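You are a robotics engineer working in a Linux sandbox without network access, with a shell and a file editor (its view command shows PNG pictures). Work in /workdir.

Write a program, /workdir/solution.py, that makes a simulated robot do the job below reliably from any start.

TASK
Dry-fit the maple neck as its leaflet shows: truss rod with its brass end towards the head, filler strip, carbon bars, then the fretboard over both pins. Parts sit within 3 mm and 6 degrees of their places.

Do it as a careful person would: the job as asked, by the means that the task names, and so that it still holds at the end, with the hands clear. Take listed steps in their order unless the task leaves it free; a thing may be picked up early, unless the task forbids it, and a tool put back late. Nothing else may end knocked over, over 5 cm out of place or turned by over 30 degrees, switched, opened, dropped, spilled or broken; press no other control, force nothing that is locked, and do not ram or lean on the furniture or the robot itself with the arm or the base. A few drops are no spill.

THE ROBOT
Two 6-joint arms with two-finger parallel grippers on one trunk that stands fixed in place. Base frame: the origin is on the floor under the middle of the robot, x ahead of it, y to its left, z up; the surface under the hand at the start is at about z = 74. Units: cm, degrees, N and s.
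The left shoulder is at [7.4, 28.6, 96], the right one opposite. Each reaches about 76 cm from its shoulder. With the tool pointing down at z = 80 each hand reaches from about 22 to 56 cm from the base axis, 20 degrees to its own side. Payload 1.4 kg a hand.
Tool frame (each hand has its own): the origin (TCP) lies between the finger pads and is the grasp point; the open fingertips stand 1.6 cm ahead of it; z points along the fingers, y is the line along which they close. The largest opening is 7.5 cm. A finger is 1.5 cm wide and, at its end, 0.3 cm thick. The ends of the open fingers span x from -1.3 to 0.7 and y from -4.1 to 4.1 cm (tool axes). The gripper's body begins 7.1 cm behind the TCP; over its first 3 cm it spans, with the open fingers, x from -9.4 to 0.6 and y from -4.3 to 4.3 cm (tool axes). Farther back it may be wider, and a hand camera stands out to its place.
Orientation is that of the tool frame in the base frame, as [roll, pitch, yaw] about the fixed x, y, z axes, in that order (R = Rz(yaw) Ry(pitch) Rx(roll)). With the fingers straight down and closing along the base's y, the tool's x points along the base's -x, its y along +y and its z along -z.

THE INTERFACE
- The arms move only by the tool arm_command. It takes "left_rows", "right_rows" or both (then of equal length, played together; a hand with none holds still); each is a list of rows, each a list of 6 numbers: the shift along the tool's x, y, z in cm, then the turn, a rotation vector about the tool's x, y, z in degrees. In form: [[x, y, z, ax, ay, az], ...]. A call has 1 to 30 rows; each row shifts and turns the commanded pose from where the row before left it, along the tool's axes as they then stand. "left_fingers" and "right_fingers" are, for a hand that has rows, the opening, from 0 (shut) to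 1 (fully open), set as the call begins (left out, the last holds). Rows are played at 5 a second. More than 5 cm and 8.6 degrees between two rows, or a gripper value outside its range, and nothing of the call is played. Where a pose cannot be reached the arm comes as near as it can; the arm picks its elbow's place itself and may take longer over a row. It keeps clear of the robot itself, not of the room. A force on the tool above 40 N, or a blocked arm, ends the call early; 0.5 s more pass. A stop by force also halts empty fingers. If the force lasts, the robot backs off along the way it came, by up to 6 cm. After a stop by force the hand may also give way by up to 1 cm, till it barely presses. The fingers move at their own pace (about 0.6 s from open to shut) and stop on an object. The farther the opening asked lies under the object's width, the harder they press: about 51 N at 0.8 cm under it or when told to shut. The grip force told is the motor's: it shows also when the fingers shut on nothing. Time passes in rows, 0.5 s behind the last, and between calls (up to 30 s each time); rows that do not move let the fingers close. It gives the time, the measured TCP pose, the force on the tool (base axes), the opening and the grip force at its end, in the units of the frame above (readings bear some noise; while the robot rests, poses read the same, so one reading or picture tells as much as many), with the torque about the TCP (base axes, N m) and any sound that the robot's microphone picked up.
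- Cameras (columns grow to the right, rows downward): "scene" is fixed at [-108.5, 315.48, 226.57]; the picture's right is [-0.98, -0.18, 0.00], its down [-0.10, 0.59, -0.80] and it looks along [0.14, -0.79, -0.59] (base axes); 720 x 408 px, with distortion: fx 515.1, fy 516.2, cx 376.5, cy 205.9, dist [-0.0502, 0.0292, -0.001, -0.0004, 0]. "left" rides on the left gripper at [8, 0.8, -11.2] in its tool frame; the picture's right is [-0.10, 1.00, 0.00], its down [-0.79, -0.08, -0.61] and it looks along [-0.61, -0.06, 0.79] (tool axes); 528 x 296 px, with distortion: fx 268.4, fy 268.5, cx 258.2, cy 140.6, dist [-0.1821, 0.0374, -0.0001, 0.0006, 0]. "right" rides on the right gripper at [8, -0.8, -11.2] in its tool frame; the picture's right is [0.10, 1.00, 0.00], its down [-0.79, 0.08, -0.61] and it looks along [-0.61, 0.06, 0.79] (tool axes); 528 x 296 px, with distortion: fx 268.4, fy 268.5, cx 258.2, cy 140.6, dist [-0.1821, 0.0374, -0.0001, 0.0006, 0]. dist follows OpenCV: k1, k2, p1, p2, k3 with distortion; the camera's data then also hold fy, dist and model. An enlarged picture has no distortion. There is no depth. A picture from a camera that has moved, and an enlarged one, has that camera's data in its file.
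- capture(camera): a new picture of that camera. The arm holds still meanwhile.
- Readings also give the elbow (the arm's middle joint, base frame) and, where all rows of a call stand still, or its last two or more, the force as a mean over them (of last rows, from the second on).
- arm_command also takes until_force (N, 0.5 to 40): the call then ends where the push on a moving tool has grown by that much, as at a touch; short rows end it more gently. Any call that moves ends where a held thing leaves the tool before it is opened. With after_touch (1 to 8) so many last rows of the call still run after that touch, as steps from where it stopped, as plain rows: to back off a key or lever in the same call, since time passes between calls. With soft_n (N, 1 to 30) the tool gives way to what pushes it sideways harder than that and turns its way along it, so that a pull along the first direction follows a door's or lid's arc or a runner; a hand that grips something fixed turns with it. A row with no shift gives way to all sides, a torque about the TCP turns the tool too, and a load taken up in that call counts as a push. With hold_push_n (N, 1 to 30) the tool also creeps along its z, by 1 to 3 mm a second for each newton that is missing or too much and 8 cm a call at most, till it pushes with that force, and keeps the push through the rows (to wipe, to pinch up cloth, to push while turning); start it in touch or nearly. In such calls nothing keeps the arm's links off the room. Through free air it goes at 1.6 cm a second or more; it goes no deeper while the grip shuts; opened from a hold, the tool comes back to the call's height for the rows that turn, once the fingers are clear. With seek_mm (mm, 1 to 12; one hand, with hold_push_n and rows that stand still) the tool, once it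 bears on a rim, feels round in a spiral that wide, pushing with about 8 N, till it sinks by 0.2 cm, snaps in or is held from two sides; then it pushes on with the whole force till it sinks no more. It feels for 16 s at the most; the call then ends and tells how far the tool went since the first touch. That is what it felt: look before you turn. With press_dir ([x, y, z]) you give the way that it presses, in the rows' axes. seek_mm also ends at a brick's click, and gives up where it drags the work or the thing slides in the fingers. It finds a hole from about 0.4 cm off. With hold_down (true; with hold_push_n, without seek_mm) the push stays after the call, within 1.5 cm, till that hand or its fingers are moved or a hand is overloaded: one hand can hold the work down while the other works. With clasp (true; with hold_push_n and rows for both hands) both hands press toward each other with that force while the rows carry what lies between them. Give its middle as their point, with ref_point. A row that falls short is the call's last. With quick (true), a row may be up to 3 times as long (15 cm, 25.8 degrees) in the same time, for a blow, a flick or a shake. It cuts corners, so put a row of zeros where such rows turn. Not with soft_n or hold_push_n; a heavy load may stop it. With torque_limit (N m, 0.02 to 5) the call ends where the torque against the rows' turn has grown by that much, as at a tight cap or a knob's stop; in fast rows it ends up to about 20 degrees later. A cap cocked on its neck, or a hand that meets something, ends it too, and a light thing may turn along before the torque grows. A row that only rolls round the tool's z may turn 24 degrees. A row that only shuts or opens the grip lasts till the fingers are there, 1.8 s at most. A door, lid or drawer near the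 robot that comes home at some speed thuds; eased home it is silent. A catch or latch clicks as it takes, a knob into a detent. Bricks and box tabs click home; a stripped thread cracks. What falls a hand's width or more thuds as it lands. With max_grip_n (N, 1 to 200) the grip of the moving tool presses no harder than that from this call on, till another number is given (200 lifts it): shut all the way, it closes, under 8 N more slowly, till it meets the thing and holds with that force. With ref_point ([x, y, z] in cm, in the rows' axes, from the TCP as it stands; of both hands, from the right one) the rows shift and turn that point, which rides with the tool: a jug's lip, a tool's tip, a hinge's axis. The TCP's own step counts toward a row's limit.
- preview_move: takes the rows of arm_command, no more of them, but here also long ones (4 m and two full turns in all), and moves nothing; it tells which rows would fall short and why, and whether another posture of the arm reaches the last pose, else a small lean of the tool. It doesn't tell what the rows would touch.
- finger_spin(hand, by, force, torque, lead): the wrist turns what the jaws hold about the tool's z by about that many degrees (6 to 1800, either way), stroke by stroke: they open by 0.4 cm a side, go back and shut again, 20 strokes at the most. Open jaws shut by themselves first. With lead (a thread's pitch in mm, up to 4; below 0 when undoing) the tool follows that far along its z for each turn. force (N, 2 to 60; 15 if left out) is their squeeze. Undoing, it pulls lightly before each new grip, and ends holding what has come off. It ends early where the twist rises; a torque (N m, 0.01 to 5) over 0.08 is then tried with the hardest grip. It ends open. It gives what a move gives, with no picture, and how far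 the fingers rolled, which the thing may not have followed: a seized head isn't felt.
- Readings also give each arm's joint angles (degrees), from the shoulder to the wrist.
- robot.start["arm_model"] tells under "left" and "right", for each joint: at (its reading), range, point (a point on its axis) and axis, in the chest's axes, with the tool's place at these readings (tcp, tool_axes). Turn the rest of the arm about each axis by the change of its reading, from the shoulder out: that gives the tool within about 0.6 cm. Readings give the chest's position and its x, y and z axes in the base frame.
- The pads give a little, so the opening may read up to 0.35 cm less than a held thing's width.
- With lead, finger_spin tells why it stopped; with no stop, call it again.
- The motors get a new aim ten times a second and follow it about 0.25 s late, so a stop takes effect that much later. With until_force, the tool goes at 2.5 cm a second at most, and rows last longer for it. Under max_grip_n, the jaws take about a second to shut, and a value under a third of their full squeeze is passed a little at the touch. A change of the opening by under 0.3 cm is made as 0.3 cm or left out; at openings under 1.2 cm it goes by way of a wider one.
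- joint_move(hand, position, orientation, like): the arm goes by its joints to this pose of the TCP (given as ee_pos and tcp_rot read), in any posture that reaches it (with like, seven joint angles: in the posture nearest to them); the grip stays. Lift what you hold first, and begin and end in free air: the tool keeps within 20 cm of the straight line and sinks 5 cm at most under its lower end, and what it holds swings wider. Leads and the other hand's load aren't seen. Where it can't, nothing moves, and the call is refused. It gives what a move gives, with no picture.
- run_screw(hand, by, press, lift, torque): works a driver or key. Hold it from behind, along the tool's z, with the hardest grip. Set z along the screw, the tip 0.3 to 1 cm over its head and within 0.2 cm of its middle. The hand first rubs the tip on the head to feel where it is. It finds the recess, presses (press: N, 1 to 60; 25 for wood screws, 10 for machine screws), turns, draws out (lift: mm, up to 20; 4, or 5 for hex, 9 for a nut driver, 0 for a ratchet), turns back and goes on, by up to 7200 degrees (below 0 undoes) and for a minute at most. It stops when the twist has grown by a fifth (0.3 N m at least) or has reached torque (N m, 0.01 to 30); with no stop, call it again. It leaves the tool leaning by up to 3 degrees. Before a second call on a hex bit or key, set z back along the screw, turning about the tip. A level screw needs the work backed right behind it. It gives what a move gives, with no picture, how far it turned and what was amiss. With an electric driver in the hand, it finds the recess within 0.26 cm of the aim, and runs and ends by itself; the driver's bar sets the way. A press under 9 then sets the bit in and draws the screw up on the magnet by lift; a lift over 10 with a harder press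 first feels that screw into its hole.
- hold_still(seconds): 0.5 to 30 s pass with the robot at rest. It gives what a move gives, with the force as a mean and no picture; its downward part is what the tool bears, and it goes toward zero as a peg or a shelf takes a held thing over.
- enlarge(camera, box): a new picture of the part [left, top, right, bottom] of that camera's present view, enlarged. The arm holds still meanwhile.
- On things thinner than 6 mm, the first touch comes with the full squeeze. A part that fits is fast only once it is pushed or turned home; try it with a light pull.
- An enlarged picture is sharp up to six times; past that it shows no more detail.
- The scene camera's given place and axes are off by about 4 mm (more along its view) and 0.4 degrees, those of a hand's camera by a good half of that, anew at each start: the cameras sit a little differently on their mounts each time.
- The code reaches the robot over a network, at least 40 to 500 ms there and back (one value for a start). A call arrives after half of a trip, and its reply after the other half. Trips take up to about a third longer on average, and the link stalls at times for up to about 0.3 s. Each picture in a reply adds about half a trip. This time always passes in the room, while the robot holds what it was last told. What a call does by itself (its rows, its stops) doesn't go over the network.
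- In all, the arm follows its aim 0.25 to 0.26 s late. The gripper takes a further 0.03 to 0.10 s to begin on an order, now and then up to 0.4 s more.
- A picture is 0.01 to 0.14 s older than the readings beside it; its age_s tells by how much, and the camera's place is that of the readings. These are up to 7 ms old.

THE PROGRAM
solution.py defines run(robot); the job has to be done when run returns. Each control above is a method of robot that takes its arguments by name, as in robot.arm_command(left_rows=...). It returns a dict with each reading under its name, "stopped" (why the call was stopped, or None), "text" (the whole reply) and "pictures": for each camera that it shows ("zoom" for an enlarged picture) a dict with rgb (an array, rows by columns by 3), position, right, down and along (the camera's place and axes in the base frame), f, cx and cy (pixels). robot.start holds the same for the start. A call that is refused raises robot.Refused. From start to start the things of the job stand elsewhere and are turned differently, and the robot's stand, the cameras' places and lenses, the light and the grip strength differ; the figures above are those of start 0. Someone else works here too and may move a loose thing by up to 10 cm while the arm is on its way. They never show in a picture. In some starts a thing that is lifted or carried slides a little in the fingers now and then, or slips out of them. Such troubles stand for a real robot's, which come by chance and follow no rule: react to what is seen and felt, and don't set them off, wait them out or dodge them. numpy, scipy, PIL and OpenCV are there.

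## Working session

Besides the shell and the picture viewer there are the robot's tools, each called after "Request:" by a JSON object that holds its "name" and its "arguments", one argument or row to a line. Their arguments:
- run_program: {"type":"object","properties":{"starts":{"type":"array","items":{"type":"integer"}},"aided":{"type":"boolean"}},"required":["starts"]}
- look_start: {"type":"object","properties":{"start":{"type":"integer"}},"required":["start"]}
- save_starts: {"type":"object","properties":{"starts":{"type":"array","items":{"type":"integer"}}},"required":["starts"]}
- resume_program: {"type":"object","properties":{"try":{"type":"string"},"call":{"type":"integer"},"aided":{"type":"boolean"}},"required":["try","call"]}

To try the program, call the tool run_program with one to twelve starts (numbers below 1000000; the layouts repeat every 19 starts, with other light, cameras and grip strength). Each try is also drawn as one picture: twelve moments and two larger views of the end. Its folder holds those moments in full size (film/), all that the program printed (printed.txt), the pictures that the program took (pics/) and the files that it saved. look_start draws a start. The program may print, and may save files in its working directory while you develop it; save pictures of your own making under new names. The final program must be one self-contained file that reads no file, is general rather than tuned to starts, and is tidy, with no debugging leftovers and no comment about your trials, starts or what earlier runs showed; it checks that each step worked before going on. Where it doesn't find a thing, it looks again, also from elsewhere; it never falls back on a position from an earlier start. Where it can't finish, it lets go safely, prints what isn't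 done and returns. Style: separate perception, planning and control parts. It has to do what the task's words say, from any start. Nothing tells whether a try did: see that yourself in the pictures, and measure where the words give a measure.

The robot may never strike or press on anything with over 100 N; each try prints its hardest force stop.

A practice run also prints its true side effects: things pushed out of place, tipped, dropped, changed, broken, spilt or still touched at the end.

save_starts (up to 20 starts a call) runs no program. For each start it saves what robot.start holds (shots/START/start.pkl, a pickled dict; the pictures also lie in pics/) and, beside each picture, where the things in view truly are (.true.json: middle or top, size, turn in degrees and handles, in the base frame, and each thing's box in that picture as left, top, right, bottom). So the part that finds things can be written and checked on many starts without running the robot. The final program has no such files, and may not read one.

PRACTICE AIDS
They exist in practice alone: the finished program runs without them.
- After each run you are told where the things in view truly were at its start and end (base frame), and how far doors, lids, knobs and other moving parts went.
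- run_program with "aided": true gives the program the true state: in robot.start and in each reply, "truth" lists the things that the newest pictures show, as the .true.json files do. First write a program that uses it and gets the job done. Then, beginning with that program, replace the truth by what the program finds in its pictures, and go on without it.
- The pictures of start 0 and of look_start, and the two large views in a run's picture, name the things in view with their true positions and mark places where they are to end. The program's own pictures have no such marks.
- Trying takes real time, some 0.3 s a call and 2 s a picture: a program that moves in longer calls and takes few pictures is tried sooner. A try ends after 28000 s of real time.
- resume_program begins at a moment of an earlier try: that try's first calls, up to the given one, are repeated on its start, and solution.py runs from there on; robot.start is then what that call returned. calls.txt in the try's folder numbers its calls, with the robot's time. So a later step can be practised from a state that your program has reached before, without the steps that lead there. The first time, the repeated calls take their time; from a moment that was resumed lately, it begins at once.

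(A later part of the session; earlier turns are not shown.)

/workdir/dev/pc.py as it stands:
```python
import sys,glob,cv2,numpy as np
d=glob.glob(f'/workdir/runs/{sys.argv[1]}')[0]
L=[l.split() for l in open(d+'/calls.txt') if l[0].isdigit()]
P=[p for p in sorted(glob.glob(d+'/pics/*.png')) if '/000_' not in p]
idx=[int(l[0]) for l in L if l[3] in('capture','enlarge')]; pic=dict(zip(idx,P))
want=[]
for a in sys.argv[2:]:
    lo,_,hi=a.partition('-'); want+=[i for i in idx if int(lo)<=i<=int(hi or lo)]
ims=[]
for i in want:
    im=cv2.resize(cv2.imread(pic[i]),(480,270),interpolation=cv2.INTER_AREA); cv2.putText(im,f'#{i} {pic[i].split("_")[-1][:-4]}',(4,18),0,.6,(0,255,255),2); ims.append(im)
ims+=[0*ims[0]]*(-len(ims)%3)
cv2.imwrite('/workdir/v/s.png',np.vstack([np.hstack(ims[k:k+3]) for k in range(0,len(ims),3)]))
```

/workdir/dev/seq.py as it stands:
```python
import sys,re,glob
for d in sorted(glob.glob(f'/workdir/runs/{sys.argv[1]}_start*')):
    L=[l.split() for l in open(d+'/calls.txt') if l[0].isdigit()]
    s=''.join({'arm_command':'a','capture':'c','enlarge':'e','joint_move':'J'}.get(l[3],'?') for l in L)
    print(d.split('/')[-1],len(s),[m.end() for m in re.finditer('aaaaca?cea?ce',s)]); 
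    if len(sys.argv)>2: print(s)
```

View /workdir/v/s.png

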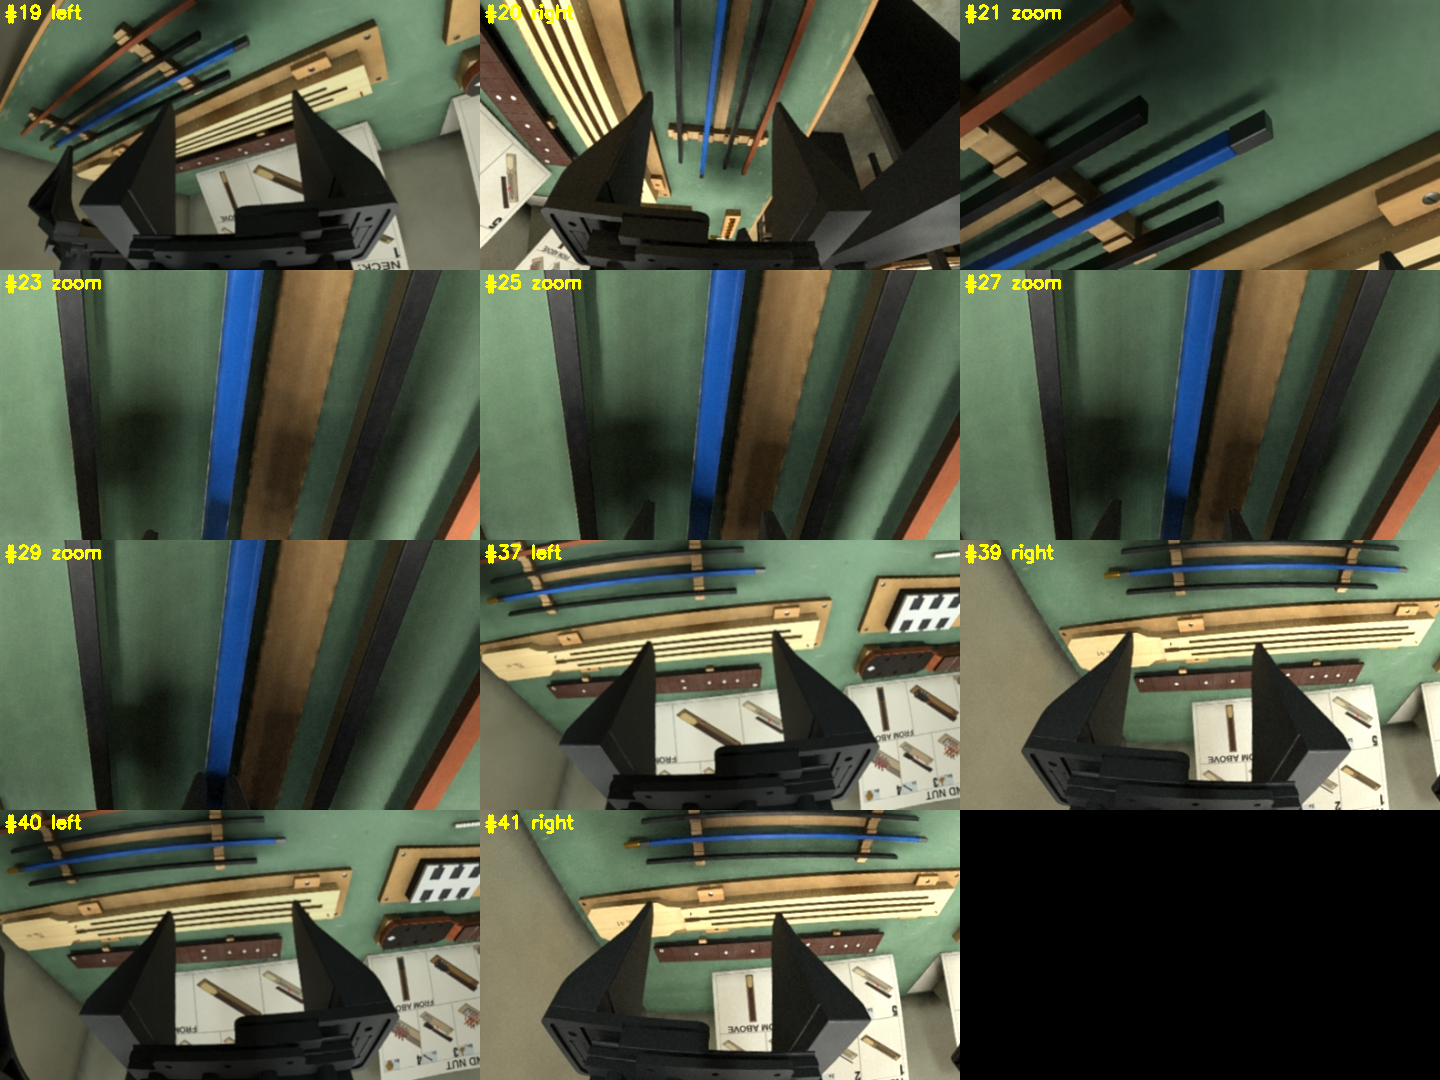

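Request:
{"name": "run_program", "arguments": {
  "starts": [210,211,212,213,214,215,216,217,218]
}}

```text
start 210: the program ran to its end; ended at 437 s after 315 calls; force stops 0; side effects: none; picture: runs/046_start210/film.png
truly, at the start (base frame, cm): truss rod middle [31.2, -19.8, 75.7], turned -137.0 degrees; mahogany filler strip middle [27.1, -15.4, 75.5], turned -137.0 degrees; carbon bar middle [29.1, -17.7, 75.7], turned -137.0 degrees; carbon bar middle [32.6, -22.6, 75.7], turned -137.0 degrees; slotted fretboard middle [44.4, -41.7, 75.5], turned -135.0 degrees; strip rest middle [30.4, -18.5, 74.7], turned -137.0 degrees; fretboard rest middle [44.4, -41.7, 74.6], turned -135.0 degrees; tuner bushing middle [50.9, 6.4, 75.6], turned -50.0 degrees; tuner bushing middle [53.2, 8.6, 75.6], turned -67.0 degrees; tuner bushing middle [55.4, 10.9, 75.6], turned -84.0 degrees; bushing block middle [56.6, 12.0, 74.8], turned -135.0 degrees; tuner bushing middle [57.7, 13.2, 75.6], turned -101.0 degrees; neck leaflet middle [57.5, -50.6, 87.3], turned -134.0 degrees; slotted bone nut middle [60.3, 8.3, 74.5], turned -131.0 degrees; tuner bushing middle [60.0, 15.4, 75.6], turned -118.0 degrees; tuner bushing middle [62.2, 17.7, 75.6], turned -135.0 degrees
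truly, at the end (base frame, cm): slotted fretboard middle [38.2, -31.1, 77.7], turned -135.0 degrees; strip rest middle [30.3, -18.4, 74.7], turned -136.0 degrees; fretboard rest middle [44.4, -41.7, 74.6], turned -135.0 degrees; tuner bushing middle [50.9, 6.4, 75.6], turned -50.0 degrees; tuner bushing middle [53.2, 8.6, 75.6], turned -67.0 degrees; tuner bushing middle [55.4, 10.9, 75.6], turned -84.0 degrees; neck leaflet middle [57.5, -50.6, 87.3], turned -134.0 degrees; tuner bushing middle [57.7, 13.2, 75.6], turned -101.0 degrees; bushing block middle [56.6, 12.0, 74.8], turned -135.0 degrees; tuner bushing middle [60.0, 15.4, 75.6], turned -118.0 degrees; tuner bushing middle [62.2, 17.7, 75.6], turned -135.0 degrees

start 211: the program ran to its end; ended at 426 s after 380 calls; force stops 0; side effects: none; picture: runs/046_start211/film.png
truly, at the start (base frame, cm): truss rod middle [35.5, -12.4, 75.7], turned -91.0 degrees; mahogany filler strip middle [29.5, -12.2, 75.5], turned -91.0 degrees; carbon bar middle [32.5, -12.4, 75.7], turned -91.0 degrees; carbon bar middle [38.5, -13.2, 75.7], turned -91.0 degrees; slotted fretboard middle [59.7, -13.9, 75.5], turned -92.0 degrees; strip rest middle [34.0, -12.0, 74.7], turned -91.0 degrees; tuner bushing middle [31.5, 25.5, 75.6], turned -5.0 degrees; tuner bushing middle [31.5, 28.7, 75.6], turned -22.0 degrees; tuner bushing middle [31.5, 31.9, 75.6], turned -39.0 degrees; bushing block middle [31.5, 33.5, 74.8], turned -90.0 degrees; fretboard rest middle [59.7, -13.9, 74.6], turned -92.0 degrees; tuner bushing middle [31.5, 35.1, 75.6], turned -56.0 degrees; slotted bone nut middle [36.8, 33.5, 74.5], turned -86.0 degrees; tuner bushing middle [31.5, 38.3, 75.6], turned -73.0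 degrees; tuner bushing middle [31.5, 41.5, 75.6], turned -90.0 degrees
truly, at the end (base frame, cm): slotted fretboard middle [49.0, -10.0, 77.7], turned -90.0 degrees; bushing block middle [31.5, 33.5, 74.8], turned -90.0 degrees; strip rest middle [33.8, -12.0, 74.7], turned -91.0 degrees; fretboard rest middle [59.7, -13.9, 74.6], turned -92.0 degrees

start 212: the program ran to its end; ended at 521 s after 483 calls; force stops 0; side effects: none; picture: runs/046_start212/film.png
truly, at the start (base frame, cm): truss rod middle [34.9, -8.9, 75.7], turned -95.0 degrees; mahogany filler strip middle [29.0, -8.3, 75.5], turned -95.0 degrees; carbon bar middle [32.0, -8.7, 75.7], turned -95.0 degrees; carbon bar middle [37.8, -10.1, 75.7], turned -95.0 degrees; slotted fretboard middle [59.4, -8.1, 75.5], turned -90.0 degrees; strip rest middle [33.5, -8.4, 74.7], turned -95.0 degrees; tuner bushing middle [31.5, 30.5, 75.6], turned -5.0 degrees; tuner bushing middle [31.5, 33.7, 75.6], turned -22.0 degrees; fretboard rest middle [59.4, -8.1, 74.6], turned -90.0 degrees; tuner bushing middle [31.5, 36.9, 75.6], turned -39.0 degrees; bushing block middle [31.5, 38.5, 74.8], turned -90.0 degrees; tuner bushing middle [31.5, 40.1, 75.6], turned -56.0 degrees; slotted bone nut middle [36.8, 38.5, 74.5], turned -86.0 degrees
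truly, at the end (base frame, cm): truss rod middle [49.0, -6.1, 76.3], turned -90.0 degrees; mahogany filler strip middle [49.0, -5.0, 77.1], turned -90.0 degrees; carbon bar middle [50.4, -4.9, 76.9], turned -90.0 degrees; carbon bar middle [47.6, -4.9, 76.9], turned -90.0 degrees; slotted fretboard middle [57.8, -8.4, 75.5], turned -92.0 degrees; bushing block middle [31.5, 38.5, 74.8], turned -90.0 degrees; strip rest middle [32.9, -8.4, 74.7], turned -95.0 degrees; gold tuner middle [33.6, 53.5, 76.0], turned -90.0 degrees; gold tuner middle [33.6, 59.4, 76.0], turned -95.0 degrees; fretboard rest middle [59.3, -8.1, 74.6], turned -90.0 degrees
Not fitted: fretboard (the fretboard is out of reach).

start 213: the program ran to its end; ended at 394 s after 323 calls; force stops 0; side effects: none; picture: runs/046_start213/film.png
truly, at the start (base frame, cm): truss rod middle [39.5, -3.1, 75.7], turned -40.0 degrees; mahogany filler strip middle [35.6, -7.7, 75.5], turned -40.0 degrees; carbon bar middle [37.6, -5.5, 75.7], turned -40.0 degrees; carbon bar middle [42.0, -1.4, 75.7], turned -40.0 degrees; slotted fretboard middle [46.4, 25.8, 75.5], turned -48.0 degrees; strip rest middle [38.2, -4.1, 74.7], turned -40.0 degrees; fretboard rest middle [46.4, 25.8, 74.6], turned -48.0 degrees; neck leaflet middle [61.3, 33.3, 87.3], turned -44.0 degrees
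truly, at the end (base frame, cm): slotted fretboard middle [38.2, 16.9, 77.7], turned -45.0 degrees; fretboard rest middle [46.4, 25.8, 74.6], turned -48.0 degrees; strip rest middle [38.2, -4.0, 74.7], turned -40.0 degrees; neck leaflet middle [61.3, 33.3, 87.3], turned -44.0 degrees; bushing block middle [-4.9, 35.4, 74.8], turned -45.0 degrees

start 214: the program ran to its end; ended at 293 s after 205 calls; force stops 0; side effects: none; picture: runs/046_start214/film.png
truly, at the start (base frame, cm): truss rod middle [40.7, -17.2, 75.7], turned -83.0 degrees; mahogany filler strip middle [34.7, -17.9, 75.5], turned -83.0 degrees; carbon bar middle [37.7, -17.6, 75.7], turned -83.0 degrees; carbon bar middle [43.8, -17.6, 75.7], turned -83.0 degrees; slotted fretboard middle [65.0, -15.0, 75.5], turned -91.0 degrees; strip rest middle [39.2, -17.0, 74.7], turned -83.0 degrees; tuner bushing middle [36.5, 25.5, 75.6], turned -5.0 degrees; tuner bushing middle [36.5, 28.7, 75.6], turned -22.0 degrees; tuner bushing middle [36.5, 31.9, 75.6], turned -39.0 degrees; bushing block middle [36.5, 33.5, 74.8], turned -90.0 degrees; tuner bushing middle [36.5, 35.1, 75.6], turned -56.0 degrees; fretboard rest middle [65.0, -15.0, 74.6], turned -91.0 degrees; slotted bone nut middle [41.8, 33.5, 74.5], turned -86.0 degrees; tuner bushing middle [36.5, 38.3, 75.6], turned -73.0 degrees; tuner bushing middle [36.5, 41.5, 75.6], turned -90.0 degrees
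truly, at the end (base frame, cm): truss rod middle [48.0, -14.7, 74.5], turned -90.0 degrees; mahogany filler strip middle [34.7, -17.9, 75.5], turned -83.0 degrees; carbon bar middle [37.7, -17.6, 75.7], turned -83.0 degrees; carbon bar middle [43.7, -17.6, 75.7], turned -83.0 degrees; slotted fretboard middle [65.0, -15.0, 75.5], turned -91.0 degrees; tuner bushing middle [36.5, 25.5, 75.6], turned -5.0 degrees; bushing block middle [36.5, 33.5, 74.8], turned -90.0 degrees; slotted bone nut middle [41.8, 33.5, 74.5], turned -86.0 degrees; strip rest middle [39.0, -17.0, 74.7], turned -83.0 degrees
Not fitted: truss rod, filler strip, first carbon bar, second carbon bar, fretboard (the truss rod is out of reach).

start 215: the program ran to its end; ended at 374 s after 307 calls; force stops 0; side effects: none; picture: runs/046_start215/film.png
truly, at the start (base frame, cm): truss rod middle [41.4, 0.8, 75.7], turned -40.0 degrees; mahogany filler strip middle [37.6, -3.8, 75.5], turned -40.0 degrees; carbon bar middle [39.6, -1.5, 75.7], turned -40.0 degrees; carbon bar middle [44.0, 2.6, 75.7], turned -40.0 degrees; slotted fretboard middle [53.3, 23.5, 75.5], turned -45.0 degrees; strip rest middle [40.2, -0.1, 74.7], turned -40.0 degrees; fretboard rest middle [53.3, 23.5, 74.6], turned -45.0 degrees; neck leaflet middle [61.7, 38.8, 87.3], turned -46.0 degrees
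truly, at the end (base frame, cm): slotted fretboard middle [45.3, 16.9, 77.7], turned -45.0 degrees; fretboard rest middle [53.3, 23.5, 74.6], turned -45.0 degrees; strip rest middle [40.2, -0.1, 74.7], turned -40.0 degrees; neck leaflet middle [61.7, 38.8, 87.3], turned -46.0 degrees

start 216: the program ran to its end; ended at 412 s after 363 calls; force stops 0; side effects: none; picture: runs/046_start216/film.png
truly, at the start (base frame, cm): truss rod middle [40.5, 3.9, 75.7], turned -51.0 degrees; mahogany filler strip middle [35.9, 0.1, 75.5], turned -51.0 degrees; carbon bar middle [38.3, 2.0, 75.7], turned -51.0 degrees; carbon bar middle [43.4, 5.2, 75.7], turned -51.0 degrees; slotted fretboard middle [56.4, 21.9, 75.5], turned -45.0 degrees; strip rest middle [39.2, 3.2, 74.7], turned -51.0 degrees; fretboard rest middle [56.4, 21.9, 74.6], turned -45.0 degrees; bushing block middle [2.1, 35.4, 74.8], turned -45.0 degrees; neck leaflet middle [63.7, 39.3, 87.3], turned -44.0 degrees
truly, at the end (base frame, cm): slotted fretboard middle [45.3, 17.0, 77.7], turned -45.0 degrees; bushing block middle [2.1, 35.4, 74.8], turned -45.0 degrees; strip rest middle [39.0, 3.1, 74.7], turned -51.0 degrees; fretboard rest middle [56.4, 21.9, 74.6], turned -45.0 degrees; neck leaflet middle [63.7, 39.3, 87.3], turned -44.0 degrees

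start 217: the program ran to its end; ended at 704 s after 580 calls; force stops 0; side effects: none; picture: runs/046_start217/film.png
truly, at the start (base frame, cm): truss rod middle [41.7, -13.0, 75.7], turned -93.0 degrees; mahogany filler strip middle [35.7, -12.6, 75.5], turned -93.0 degrees; carbon bar middle [38.7, -12.9, 75.7], turned -93.0 degrees; carbon bar middle [44.7, -14.0, 75.7], turned -93.0 degrees; slotted fretboard middle [65.1, -10.8, 75.5], turned -88.0 degrees; strip rest middle [40.2, -12.5, 74.7], turned -93.0 degrees; tuner bushing middle [36.5, 35.5, 75.6], turned -5.0 degrees; fretboard rest middle [65.1, -10.8, 74.6], turned -88.0 degrees; tuner bushing middle [36.5, 38.7, 75.6], turned -22.0 degrees; tuner bushing middle [36.5, 41.9, 75.6], turned -39.0 degrees
truly, at the end (base frame, cm): slotted fretboard middle [54.1, 0.0, 77.7], turned -90.0 degrees; bushing block middle [36.5, 43.5, 74.8], turned -90.0 degrees; strip rest middle [39.7, -12.5, 74.7], turned -93.0 degrees; gold tuner middle [38.6, 58.5, 76.0], turned -90.0 degrees; gold tuner middle [38.6, 64.4, 76.0], turned -95.0 degrees

start 218: the program ran to its end; ended at 434 s after 402 calls; force stops 0; side effects: none; picture: runs/046_start218/film.png
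truly, at the start (base frame, cm): truss rod middle [40.9, 3.7, 75.7], turned -87.0 degrees; mahogany filler strip middle [34.9, 3.4, 75.5], turned -87.0 degrees; carbon bar middle [37.9, 3.5, 75.7], turned -87.0 degrees; carbon bar middle [44.0, 3.0, 75.7], turned -87.0 degrees; slotted fretboard middle [64.7, 0.7, 75.5], turned -91.0 degrees; strip rest middle [39.4, 3.9, 74.7], turned -87.0 degrees; tuner bushing middle [36.5, 35.5, 75.6], turned -5.0 degrees; tuner bushing middle [36.5, 38.7, 75.6], turned -22.0 degrees; tuner bushing middle [36.5, 41.9, 75.6], turned -39.0 degrees; bushing block middle [36.5, 43.5, 74.8], turned -90.0 degrees; tuner bushing middle [36.5, 45.1, 75.6], turned -56.0 degrees; slotted bone nut middle [41.8, 43.5, 74.5], turned -86.0 degrees; fretboard rest middle [64.7, 0.7, 74.6], turned -91.0 degrees; tuner bushing middle [36.5, 48.3, 75.6], turned -73.0 degrees; tuner bushing middle [36.5, 51.5, 75.6], turned -90.0 degrees
truly, at the end (base frame, cm): truss rod middle [54.0, -1.1, 76.3], turned -90.0 degrees; mahogany filler strip middle [54.0, 0.1, 77.1], turned -90.0 degrees; carbon bar middle [55.4, -0.1, 76.9], turned -90.0 degrees; carbon bar middle [52.7, 0.0, 76.9], turned -90.0 degrees; slotted fretboard middle [63.5, 0.8, 75.5], turned -87.0 degrees; bushing block middle [36.5, 43.5, 74.8], turned -90.0 degrees; strip rest middle [39.1, 4.0, 74.7], turned -88.0 degrees
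Not fitted: fretboard (the left arm has no free way).
```

```bash
cd /workdir; python3 dev/seq.py 046 v
```

```text
046_start210 315 [74, 137, 190, 253, 313]
aecaecaceaceacaceeeaaaacceaeaeaeaecceaacceaeeaeeaeeaeeaeeaeeaeeaaaacaceaceacaceeeacaceeeeaaacceaeaeaeaecceaacceaeeaeeaeeaeeaeeaaaacaceaceacaceeeaaaacceaeaeaeaecceaacceaeeaeeaeeaeeaaaacaceaceacaaceeeaaaacceaeaeaeaecceaacceaeeaeeaeeaeeaeeaeeaeeaaaacaceaceacaceeeeaacceaeaeaeaecceaaacceaaeeaeeaeeaeeaaeeaeeaaaacceaceaa
046_start211 380 [86, 142, 198, 251, 321, 378]
aecaeceeacaceeeeaacceaeaeaeaeaecceaacceaeeaeeaeeaeeaeeaeeaeeaeeaeeaeeaeeaeeaaaacaceaceacaceeeeaaacceaeaeaeaecceaacceaeeaeeaeeaeeaeeaaaacaceaceacaceeeeaaacceaeaeaeaecceaacceaeeaeeaeeaeeaeeaaaacaceaceacaceeeeaaacceaeaeaeaecceaacceaeeaeeaeeaeeaaaacaceaceacaceeeeaacceaeaeacceacceaaacceaeaeaeaecceaaacceaeeaeeaeeaeeaaaacceaceaacceaeaeaeaecceaacceaaeeaeeaeeaeeaaeeaeeaeeaeeaaaacceaceaa
046_start212 483 [66, 171, 227, 291]
aecaeceeacaceeeeaacceaeaeaeaecceaacceaeeaeeaeeaeeaeeaeeaaaacaceaceacaceeeeaaacceaeaeaeaeaJaaaaacaccceeeeeeeeaaacccceeecceaeaeaeaeaecceaacceaeeaeeaeeaeeaeeaeeaeeaaaacaceaceacaceeeeaaacceaeaeaeaecceaacceaeeaeeaeeaeeaeeaaaacaceaceacaceeeeaacceaeaeaeaecceaacceaeeaeeaeeaeeaeeaeeaeeaeeaaaacaceaceacaceeeeaacceaeaeaeacceacceaaaacceaeaeaeaJaaaaacaccceeeeeeeeaaacaccceeeeeeeeaaacaccceeeeeeeeaaacaccceeeeeeeeaaacaccceeeeeeeeaaacaccceeeeeeeeaaacaccceeeeeeeeaaacaccceeeeeeeeaaacaccceeeeeeeeaaaa
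046_start213 323 [65, 130, 188, 247, 321]
aecaecaceeacaceeeeaaacceaeaeaeaeaecceaacceaeeaeeaeeaeeaaaacaceaceacaceeeeaaacceaeaeaeaecceaacceaeeaeeaeeaeeaeeaeeaeeaeeaaaacaceaceacaceeeeaaacceaeaeaeaeaecceaacceaeeaeeaeeaeeaeeaaaacaceaceacaceeeeaaacceaeaeaeaecceaacceaeeaeeaeeaeeaeeaeeaaaacaceaceacaceeeeaacceaeaeaeaeaecceaaacceaaeeaaeeaaeeaaeeaeeaeeaaeeaeeaeeaaaacceaceaa
046_start214 205 []
aecaecacacacaecaeceeacaceeeeaacceaeaeaeaecceaJaacaceaceacaccceeeeeeeeaaacccceeecceaeaeaeaeaeaeaeaeaeaaJaaaaacaccceeeeeeeeaaacaccceeeeeeeeaaacaccceeeeeeeeaaacaccceeeeeeeeaaacaccceeeeeeeeaaacaccceeeeeeeeaaaa
046_start215 307 [66, 128, 195, 251, 305]
aecaecaceeacaceeeeaaacceaeaeaeaecceaacceaeeaeeaeeaeeaeeaaaacaceaceacaceeeeaaacceaeaeaeaeaeaeaecceaacceaeeaeeaeeaeeaeeaaaacaceaceacaceeeeaaacceaeaeaeaeaecceaacceaeeaeeaeeaeeaeeaeeaeeaeeaaaacaceaceacaceeeeaaacceaeaeaeaecceaacceaeeaeeaeeaeeaeeaaaacaceaceacaceeeeaacceaeaeaeaecceaaacceaaeeaaeeaeeaeeaaaacceaceaa
046_start216 363 [75, 130, 243, 304, 361]
aecaecaceeacaceeeeaaacceaeaeaeaecceaacceaeeaeeaeeaeeaeeaeeaeeaeeaaaacaceaceacaceeeeaaacceaeaeaeaeaecceaacceaeeaeeaeeaeeaaaacaceaceacaceeeeaaacceaeaeaeaecceaacceaeeaeeaeeaeeaeeaeeaeeaeeaeeaeeaeeaeeaeeaeeaeeaeeaeeaeeaeeaeeaeeaeeaeeaeeaaaacaceaceacaceeeeaacceaeaeaeaecceaacceaeeaeeaeeaeeaeeaeeaeeaaaacaceaceacaceeeeaacceaeaeaeaeaecceaaacceaaeeaaeeaaeeaeeaaaacceaceaa
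046_start217 580 [151, 297, 376, 448, 519, 578]
aecaeceeacaceeeeaacceaeaeaeaecceaacceaeeaeeaeeaeeaeeaeeaeeaeeaeeaeeaeeaeeaeeaaeeaeeaaacceaeeaeeaeeaeeaeeaeeaeeaeeaeeaeeaeeaeeaeeaeeaeeaeeaeeaaaacaceaceacaceeeeaacceaeaeaeaeaecceaacceaeeaeeaeeaeeaeeaeeaeeaeeaeeaeeaeeaeeaeeaeeaeeaaeeaeeaaacceaeeaeeaeeaeeaeeaeeaeeaeeaeeaeeaeeaaeeaeeaeeaeeaaaacaceaceacaceeeeaacceaeaeaeaecceaacceaeeaeeaeeaeeaeeaeeaeeaeeaeeaeeaeeaeeaeeaaaacaceaceacaceeeeaacceaeaeaeaeaecceaacceaeeaeeaeeaeeaeeaeeaeeaeeaeeaeeaaaacaceaceacaceeeeaacceaeaeacceacceaaaacceaeaeaeaecceaaacceaeeaeeaeeaeeaaaacceaceaacceaeaeaeaeaecceaacceaaeeaeeaeeaeeaeeaaeeaeeaeeaaaacceaceaa
046_start218 402 [83, 165, 220, 275]
aecaeceeacaceeeeaacceaeaeaeaeaecceaacceaeeaeeaeeaeeaeeaeeaeeaeeaeeaeeaeeaaaacaceaceacacacacacaceeeeaacceaeaeaeaeaeaecceaacceaeeaeeaeeaeeaeeaeeaeeaeeaeeaeeaaaacaceaceacaceeeeaacceaeaeaeaecceaacceaeeaeeaeeaeeaeeaaaacaceaceacaceeeeaacceaeaeaeaecceaacceaeeaeeaeeaeeaeeaaaacaceaceacaceeeeaacceaeaeacceacceaaaacceaeaaaaacaccceeeeeeeeaacccceeecceaeaaaaacaccceeeeeeeeaacccceeecceaeaeaaaaacaccceeeeeeeeaaaaaaaaa
```

```bash
cd /workdir; python3 dev/pc.py 046_start212 300-352; cp v/s.png v/s212.png;  python3 dev/pc.py 046_start214 28-75; cp v/s.png v/s214.png; python3 dev/pc.py 046_start218 284-345; cp v/s.png v/s218.png; python3 -c "
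import cv2
for n in (212,214,218): print(cv2.imread(f'v/s{n}.png').shape)"
```

```text
(2700, 1440, 3)
(2970, 1440, 3)
(3510, 1440, 3)
```

```bash
cd /workdir; python3 dev/pc.py 046_start212 308 310 314 318 323 324 325 327 329 331 340 342 343 344 345 346 349 350
```

```text
(no output)
```

View /workdir/v/s.png

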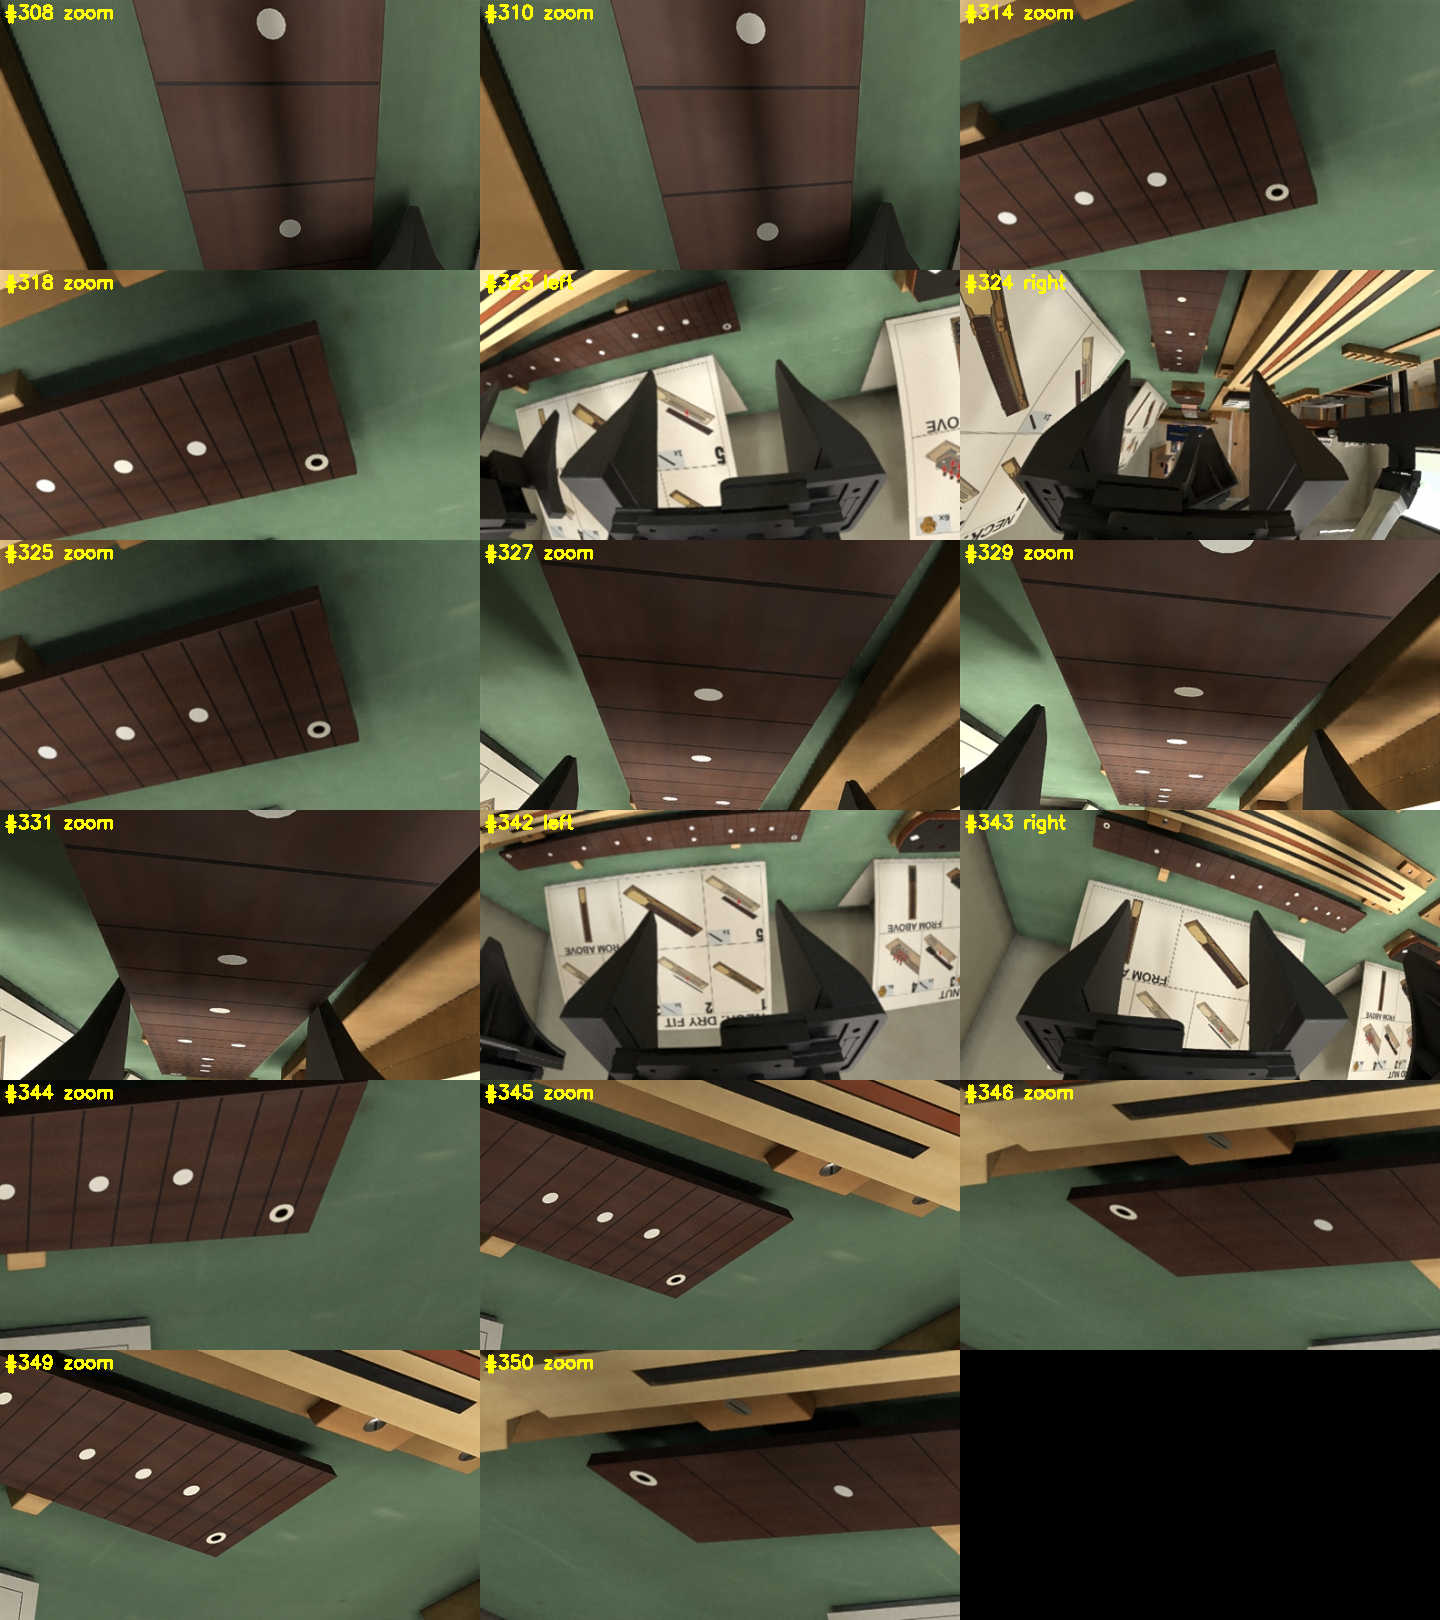

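```bash
cd /workdir; python3 dev/pc.py 046_start214 39 41 43 44 45 50 52 53 55 56 58 60 62 65 66 76 77 78 79 80 81 83 85 87 89 91 93 95 97 99 101 112 113 115 117
```

```text
(no output)
```

View /workdir/v/s.png

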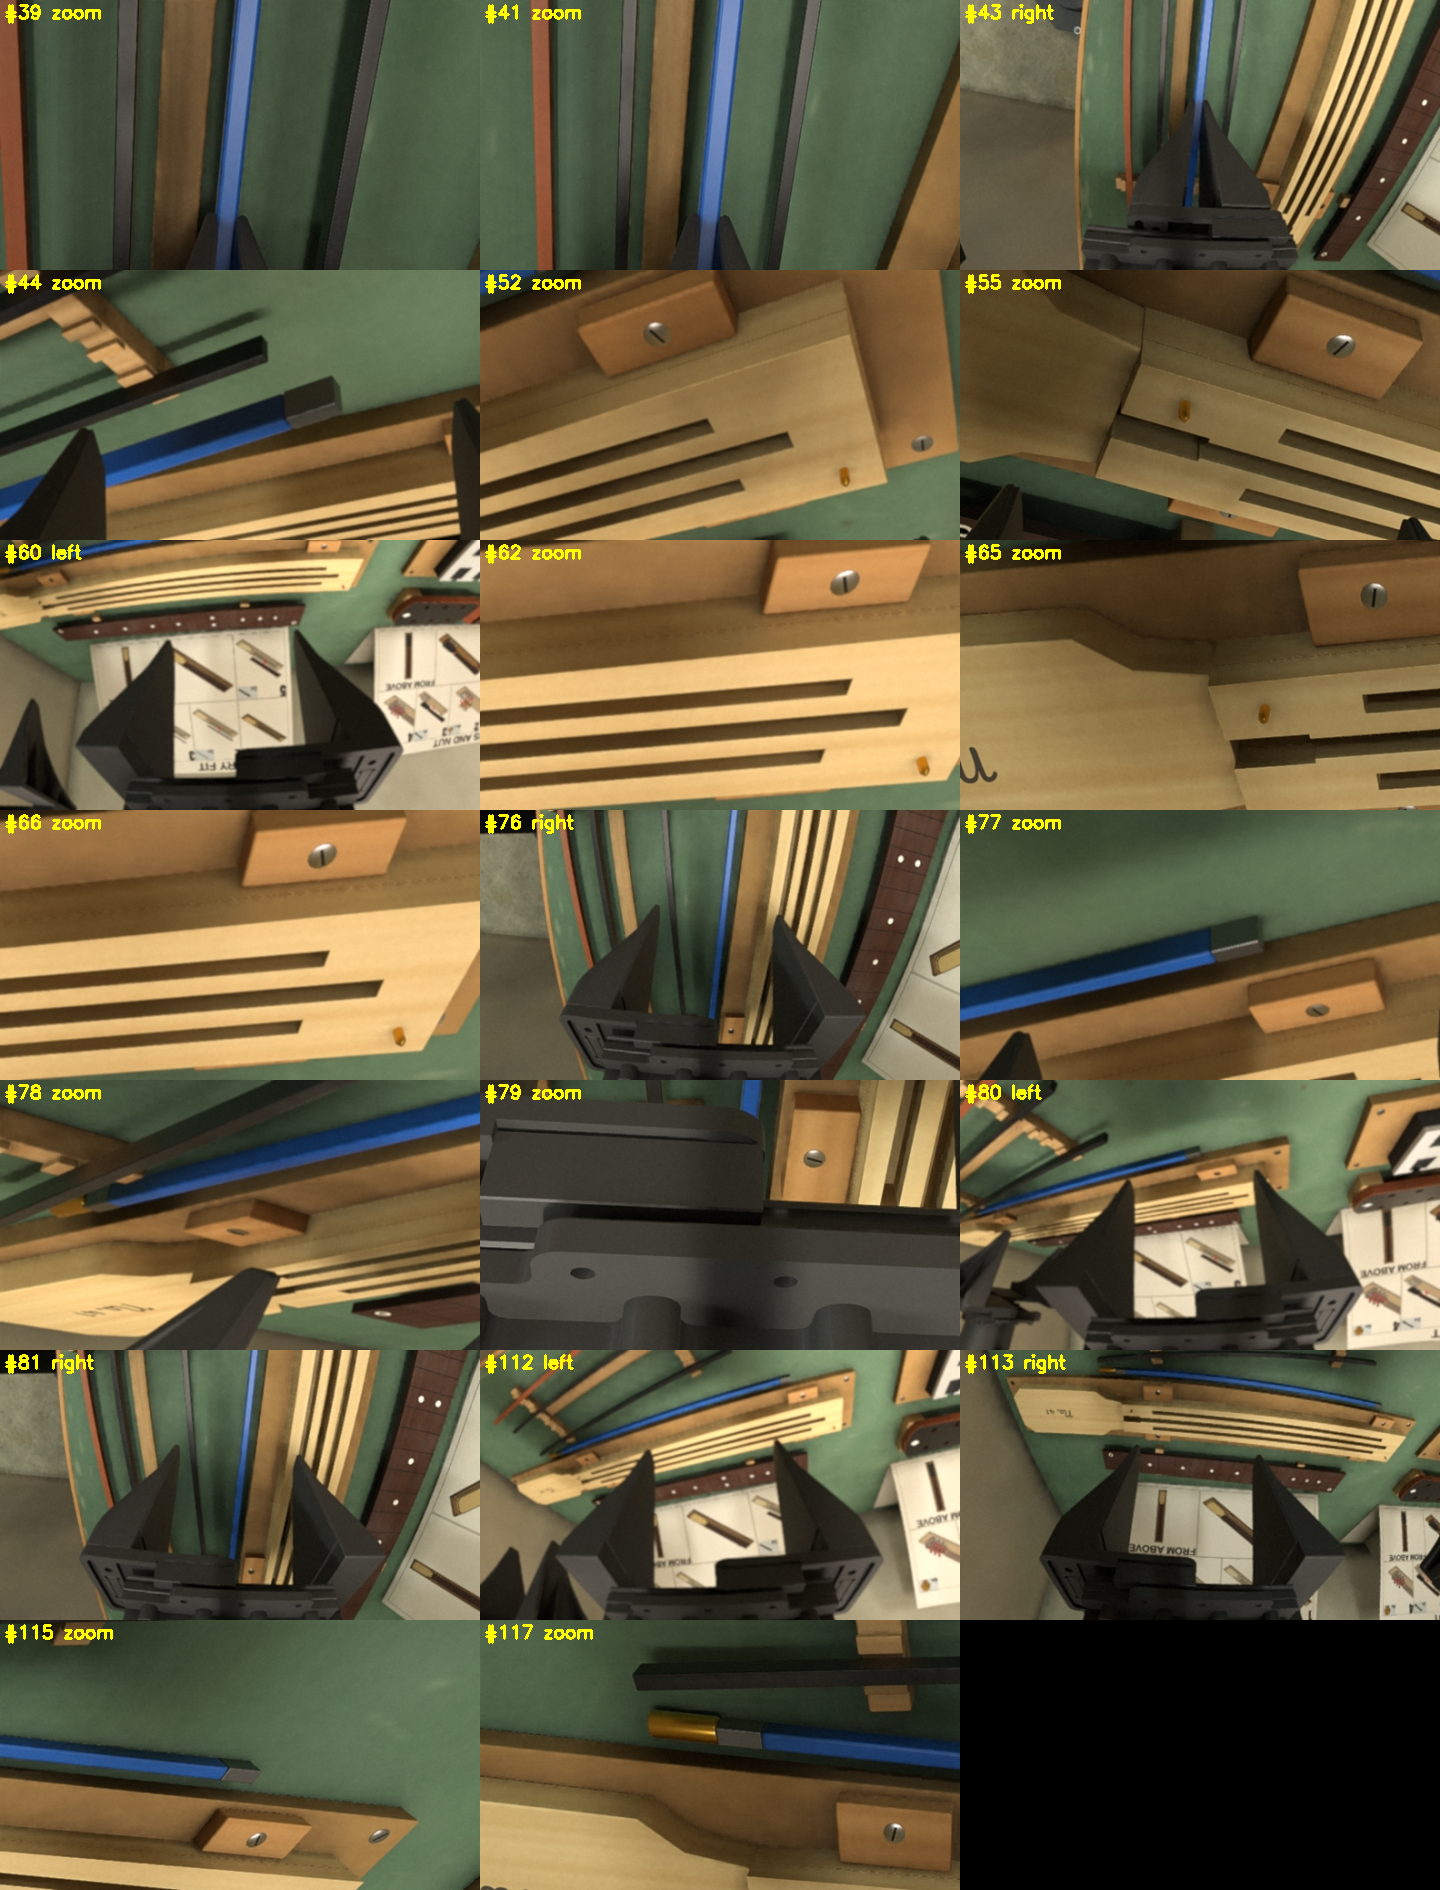

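```bash
cd /workdir; sed -n 275,402p runs/046_start218/calls.txt | awk '{printf "%s:%s%s ",$1,substr($4,1,1),($4=="arm_command"?"@"$2:"")}'; python3 dev/pc.py 046_start218 292 294 298 302 307 308 309 311 313-322 333-343 
```

```text
275:e 276:a@281.0 277:c 278:a@283.4 279:c 280:e 281:e 282:e 283:e 284:a@290.9 285:a@293.1 286:c 287:c 288:e 289:a@296.1 290:e 291:a@298.4 292:e 293:a@300.9 294:c 295:c 296:e 297:a@302.9 298:c 299:c 300:e 301:a@305.6 302:a@312.6 303:a@313.8 304:a@315.1 305:c 306:c 307:e 308:a@318.3 309:e 310:a@319.6 311:a@322.1 312:a@325.9 313:a@330.5 314:a@334.1 315:c 316:a@337.7 317:c 318:c 319:c 320:e 321:e 322:e 323:e 324:e 325:e 326:e 327:e 328:a@346.1 329:a@348.3 330:c 331:c 332:c 333:c 334:e 335:e 336:e 337:c 338:c 339:e 340:a@353.1 341:e 342:a@354.5 343:a@357.0 344:a@360.8 345:a@365.4 346:a@368.9 347:c 348:a@372.5 349:c 350:c 351:c 352:e 353:e 354:e 355:e 356:e 357:e 358:e 359:e 360:a@381.2 361:a@383.4 362:c 363:c 364:c 365:c 366:e 367:e 368:e 369:c 370:c 371:e 372:a@388.4 373:e 374:a@390.7 375:e 376:a@392.0 377:a@394.8 378:a@398.6 379:a@403.1 380:a@406.7 381:c 382:a@410.3 383:c 384:c 385:c 386:e 387:e 388:e 389:e 390:e 391:e 392:e 393:e 394:a@417.9 395:a@419.6 396:a@421.1 397:a@422.8 398:a@424.3 399:a@425.9 400:a@427.5 401:a@430.3 402:a@433.7 
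```

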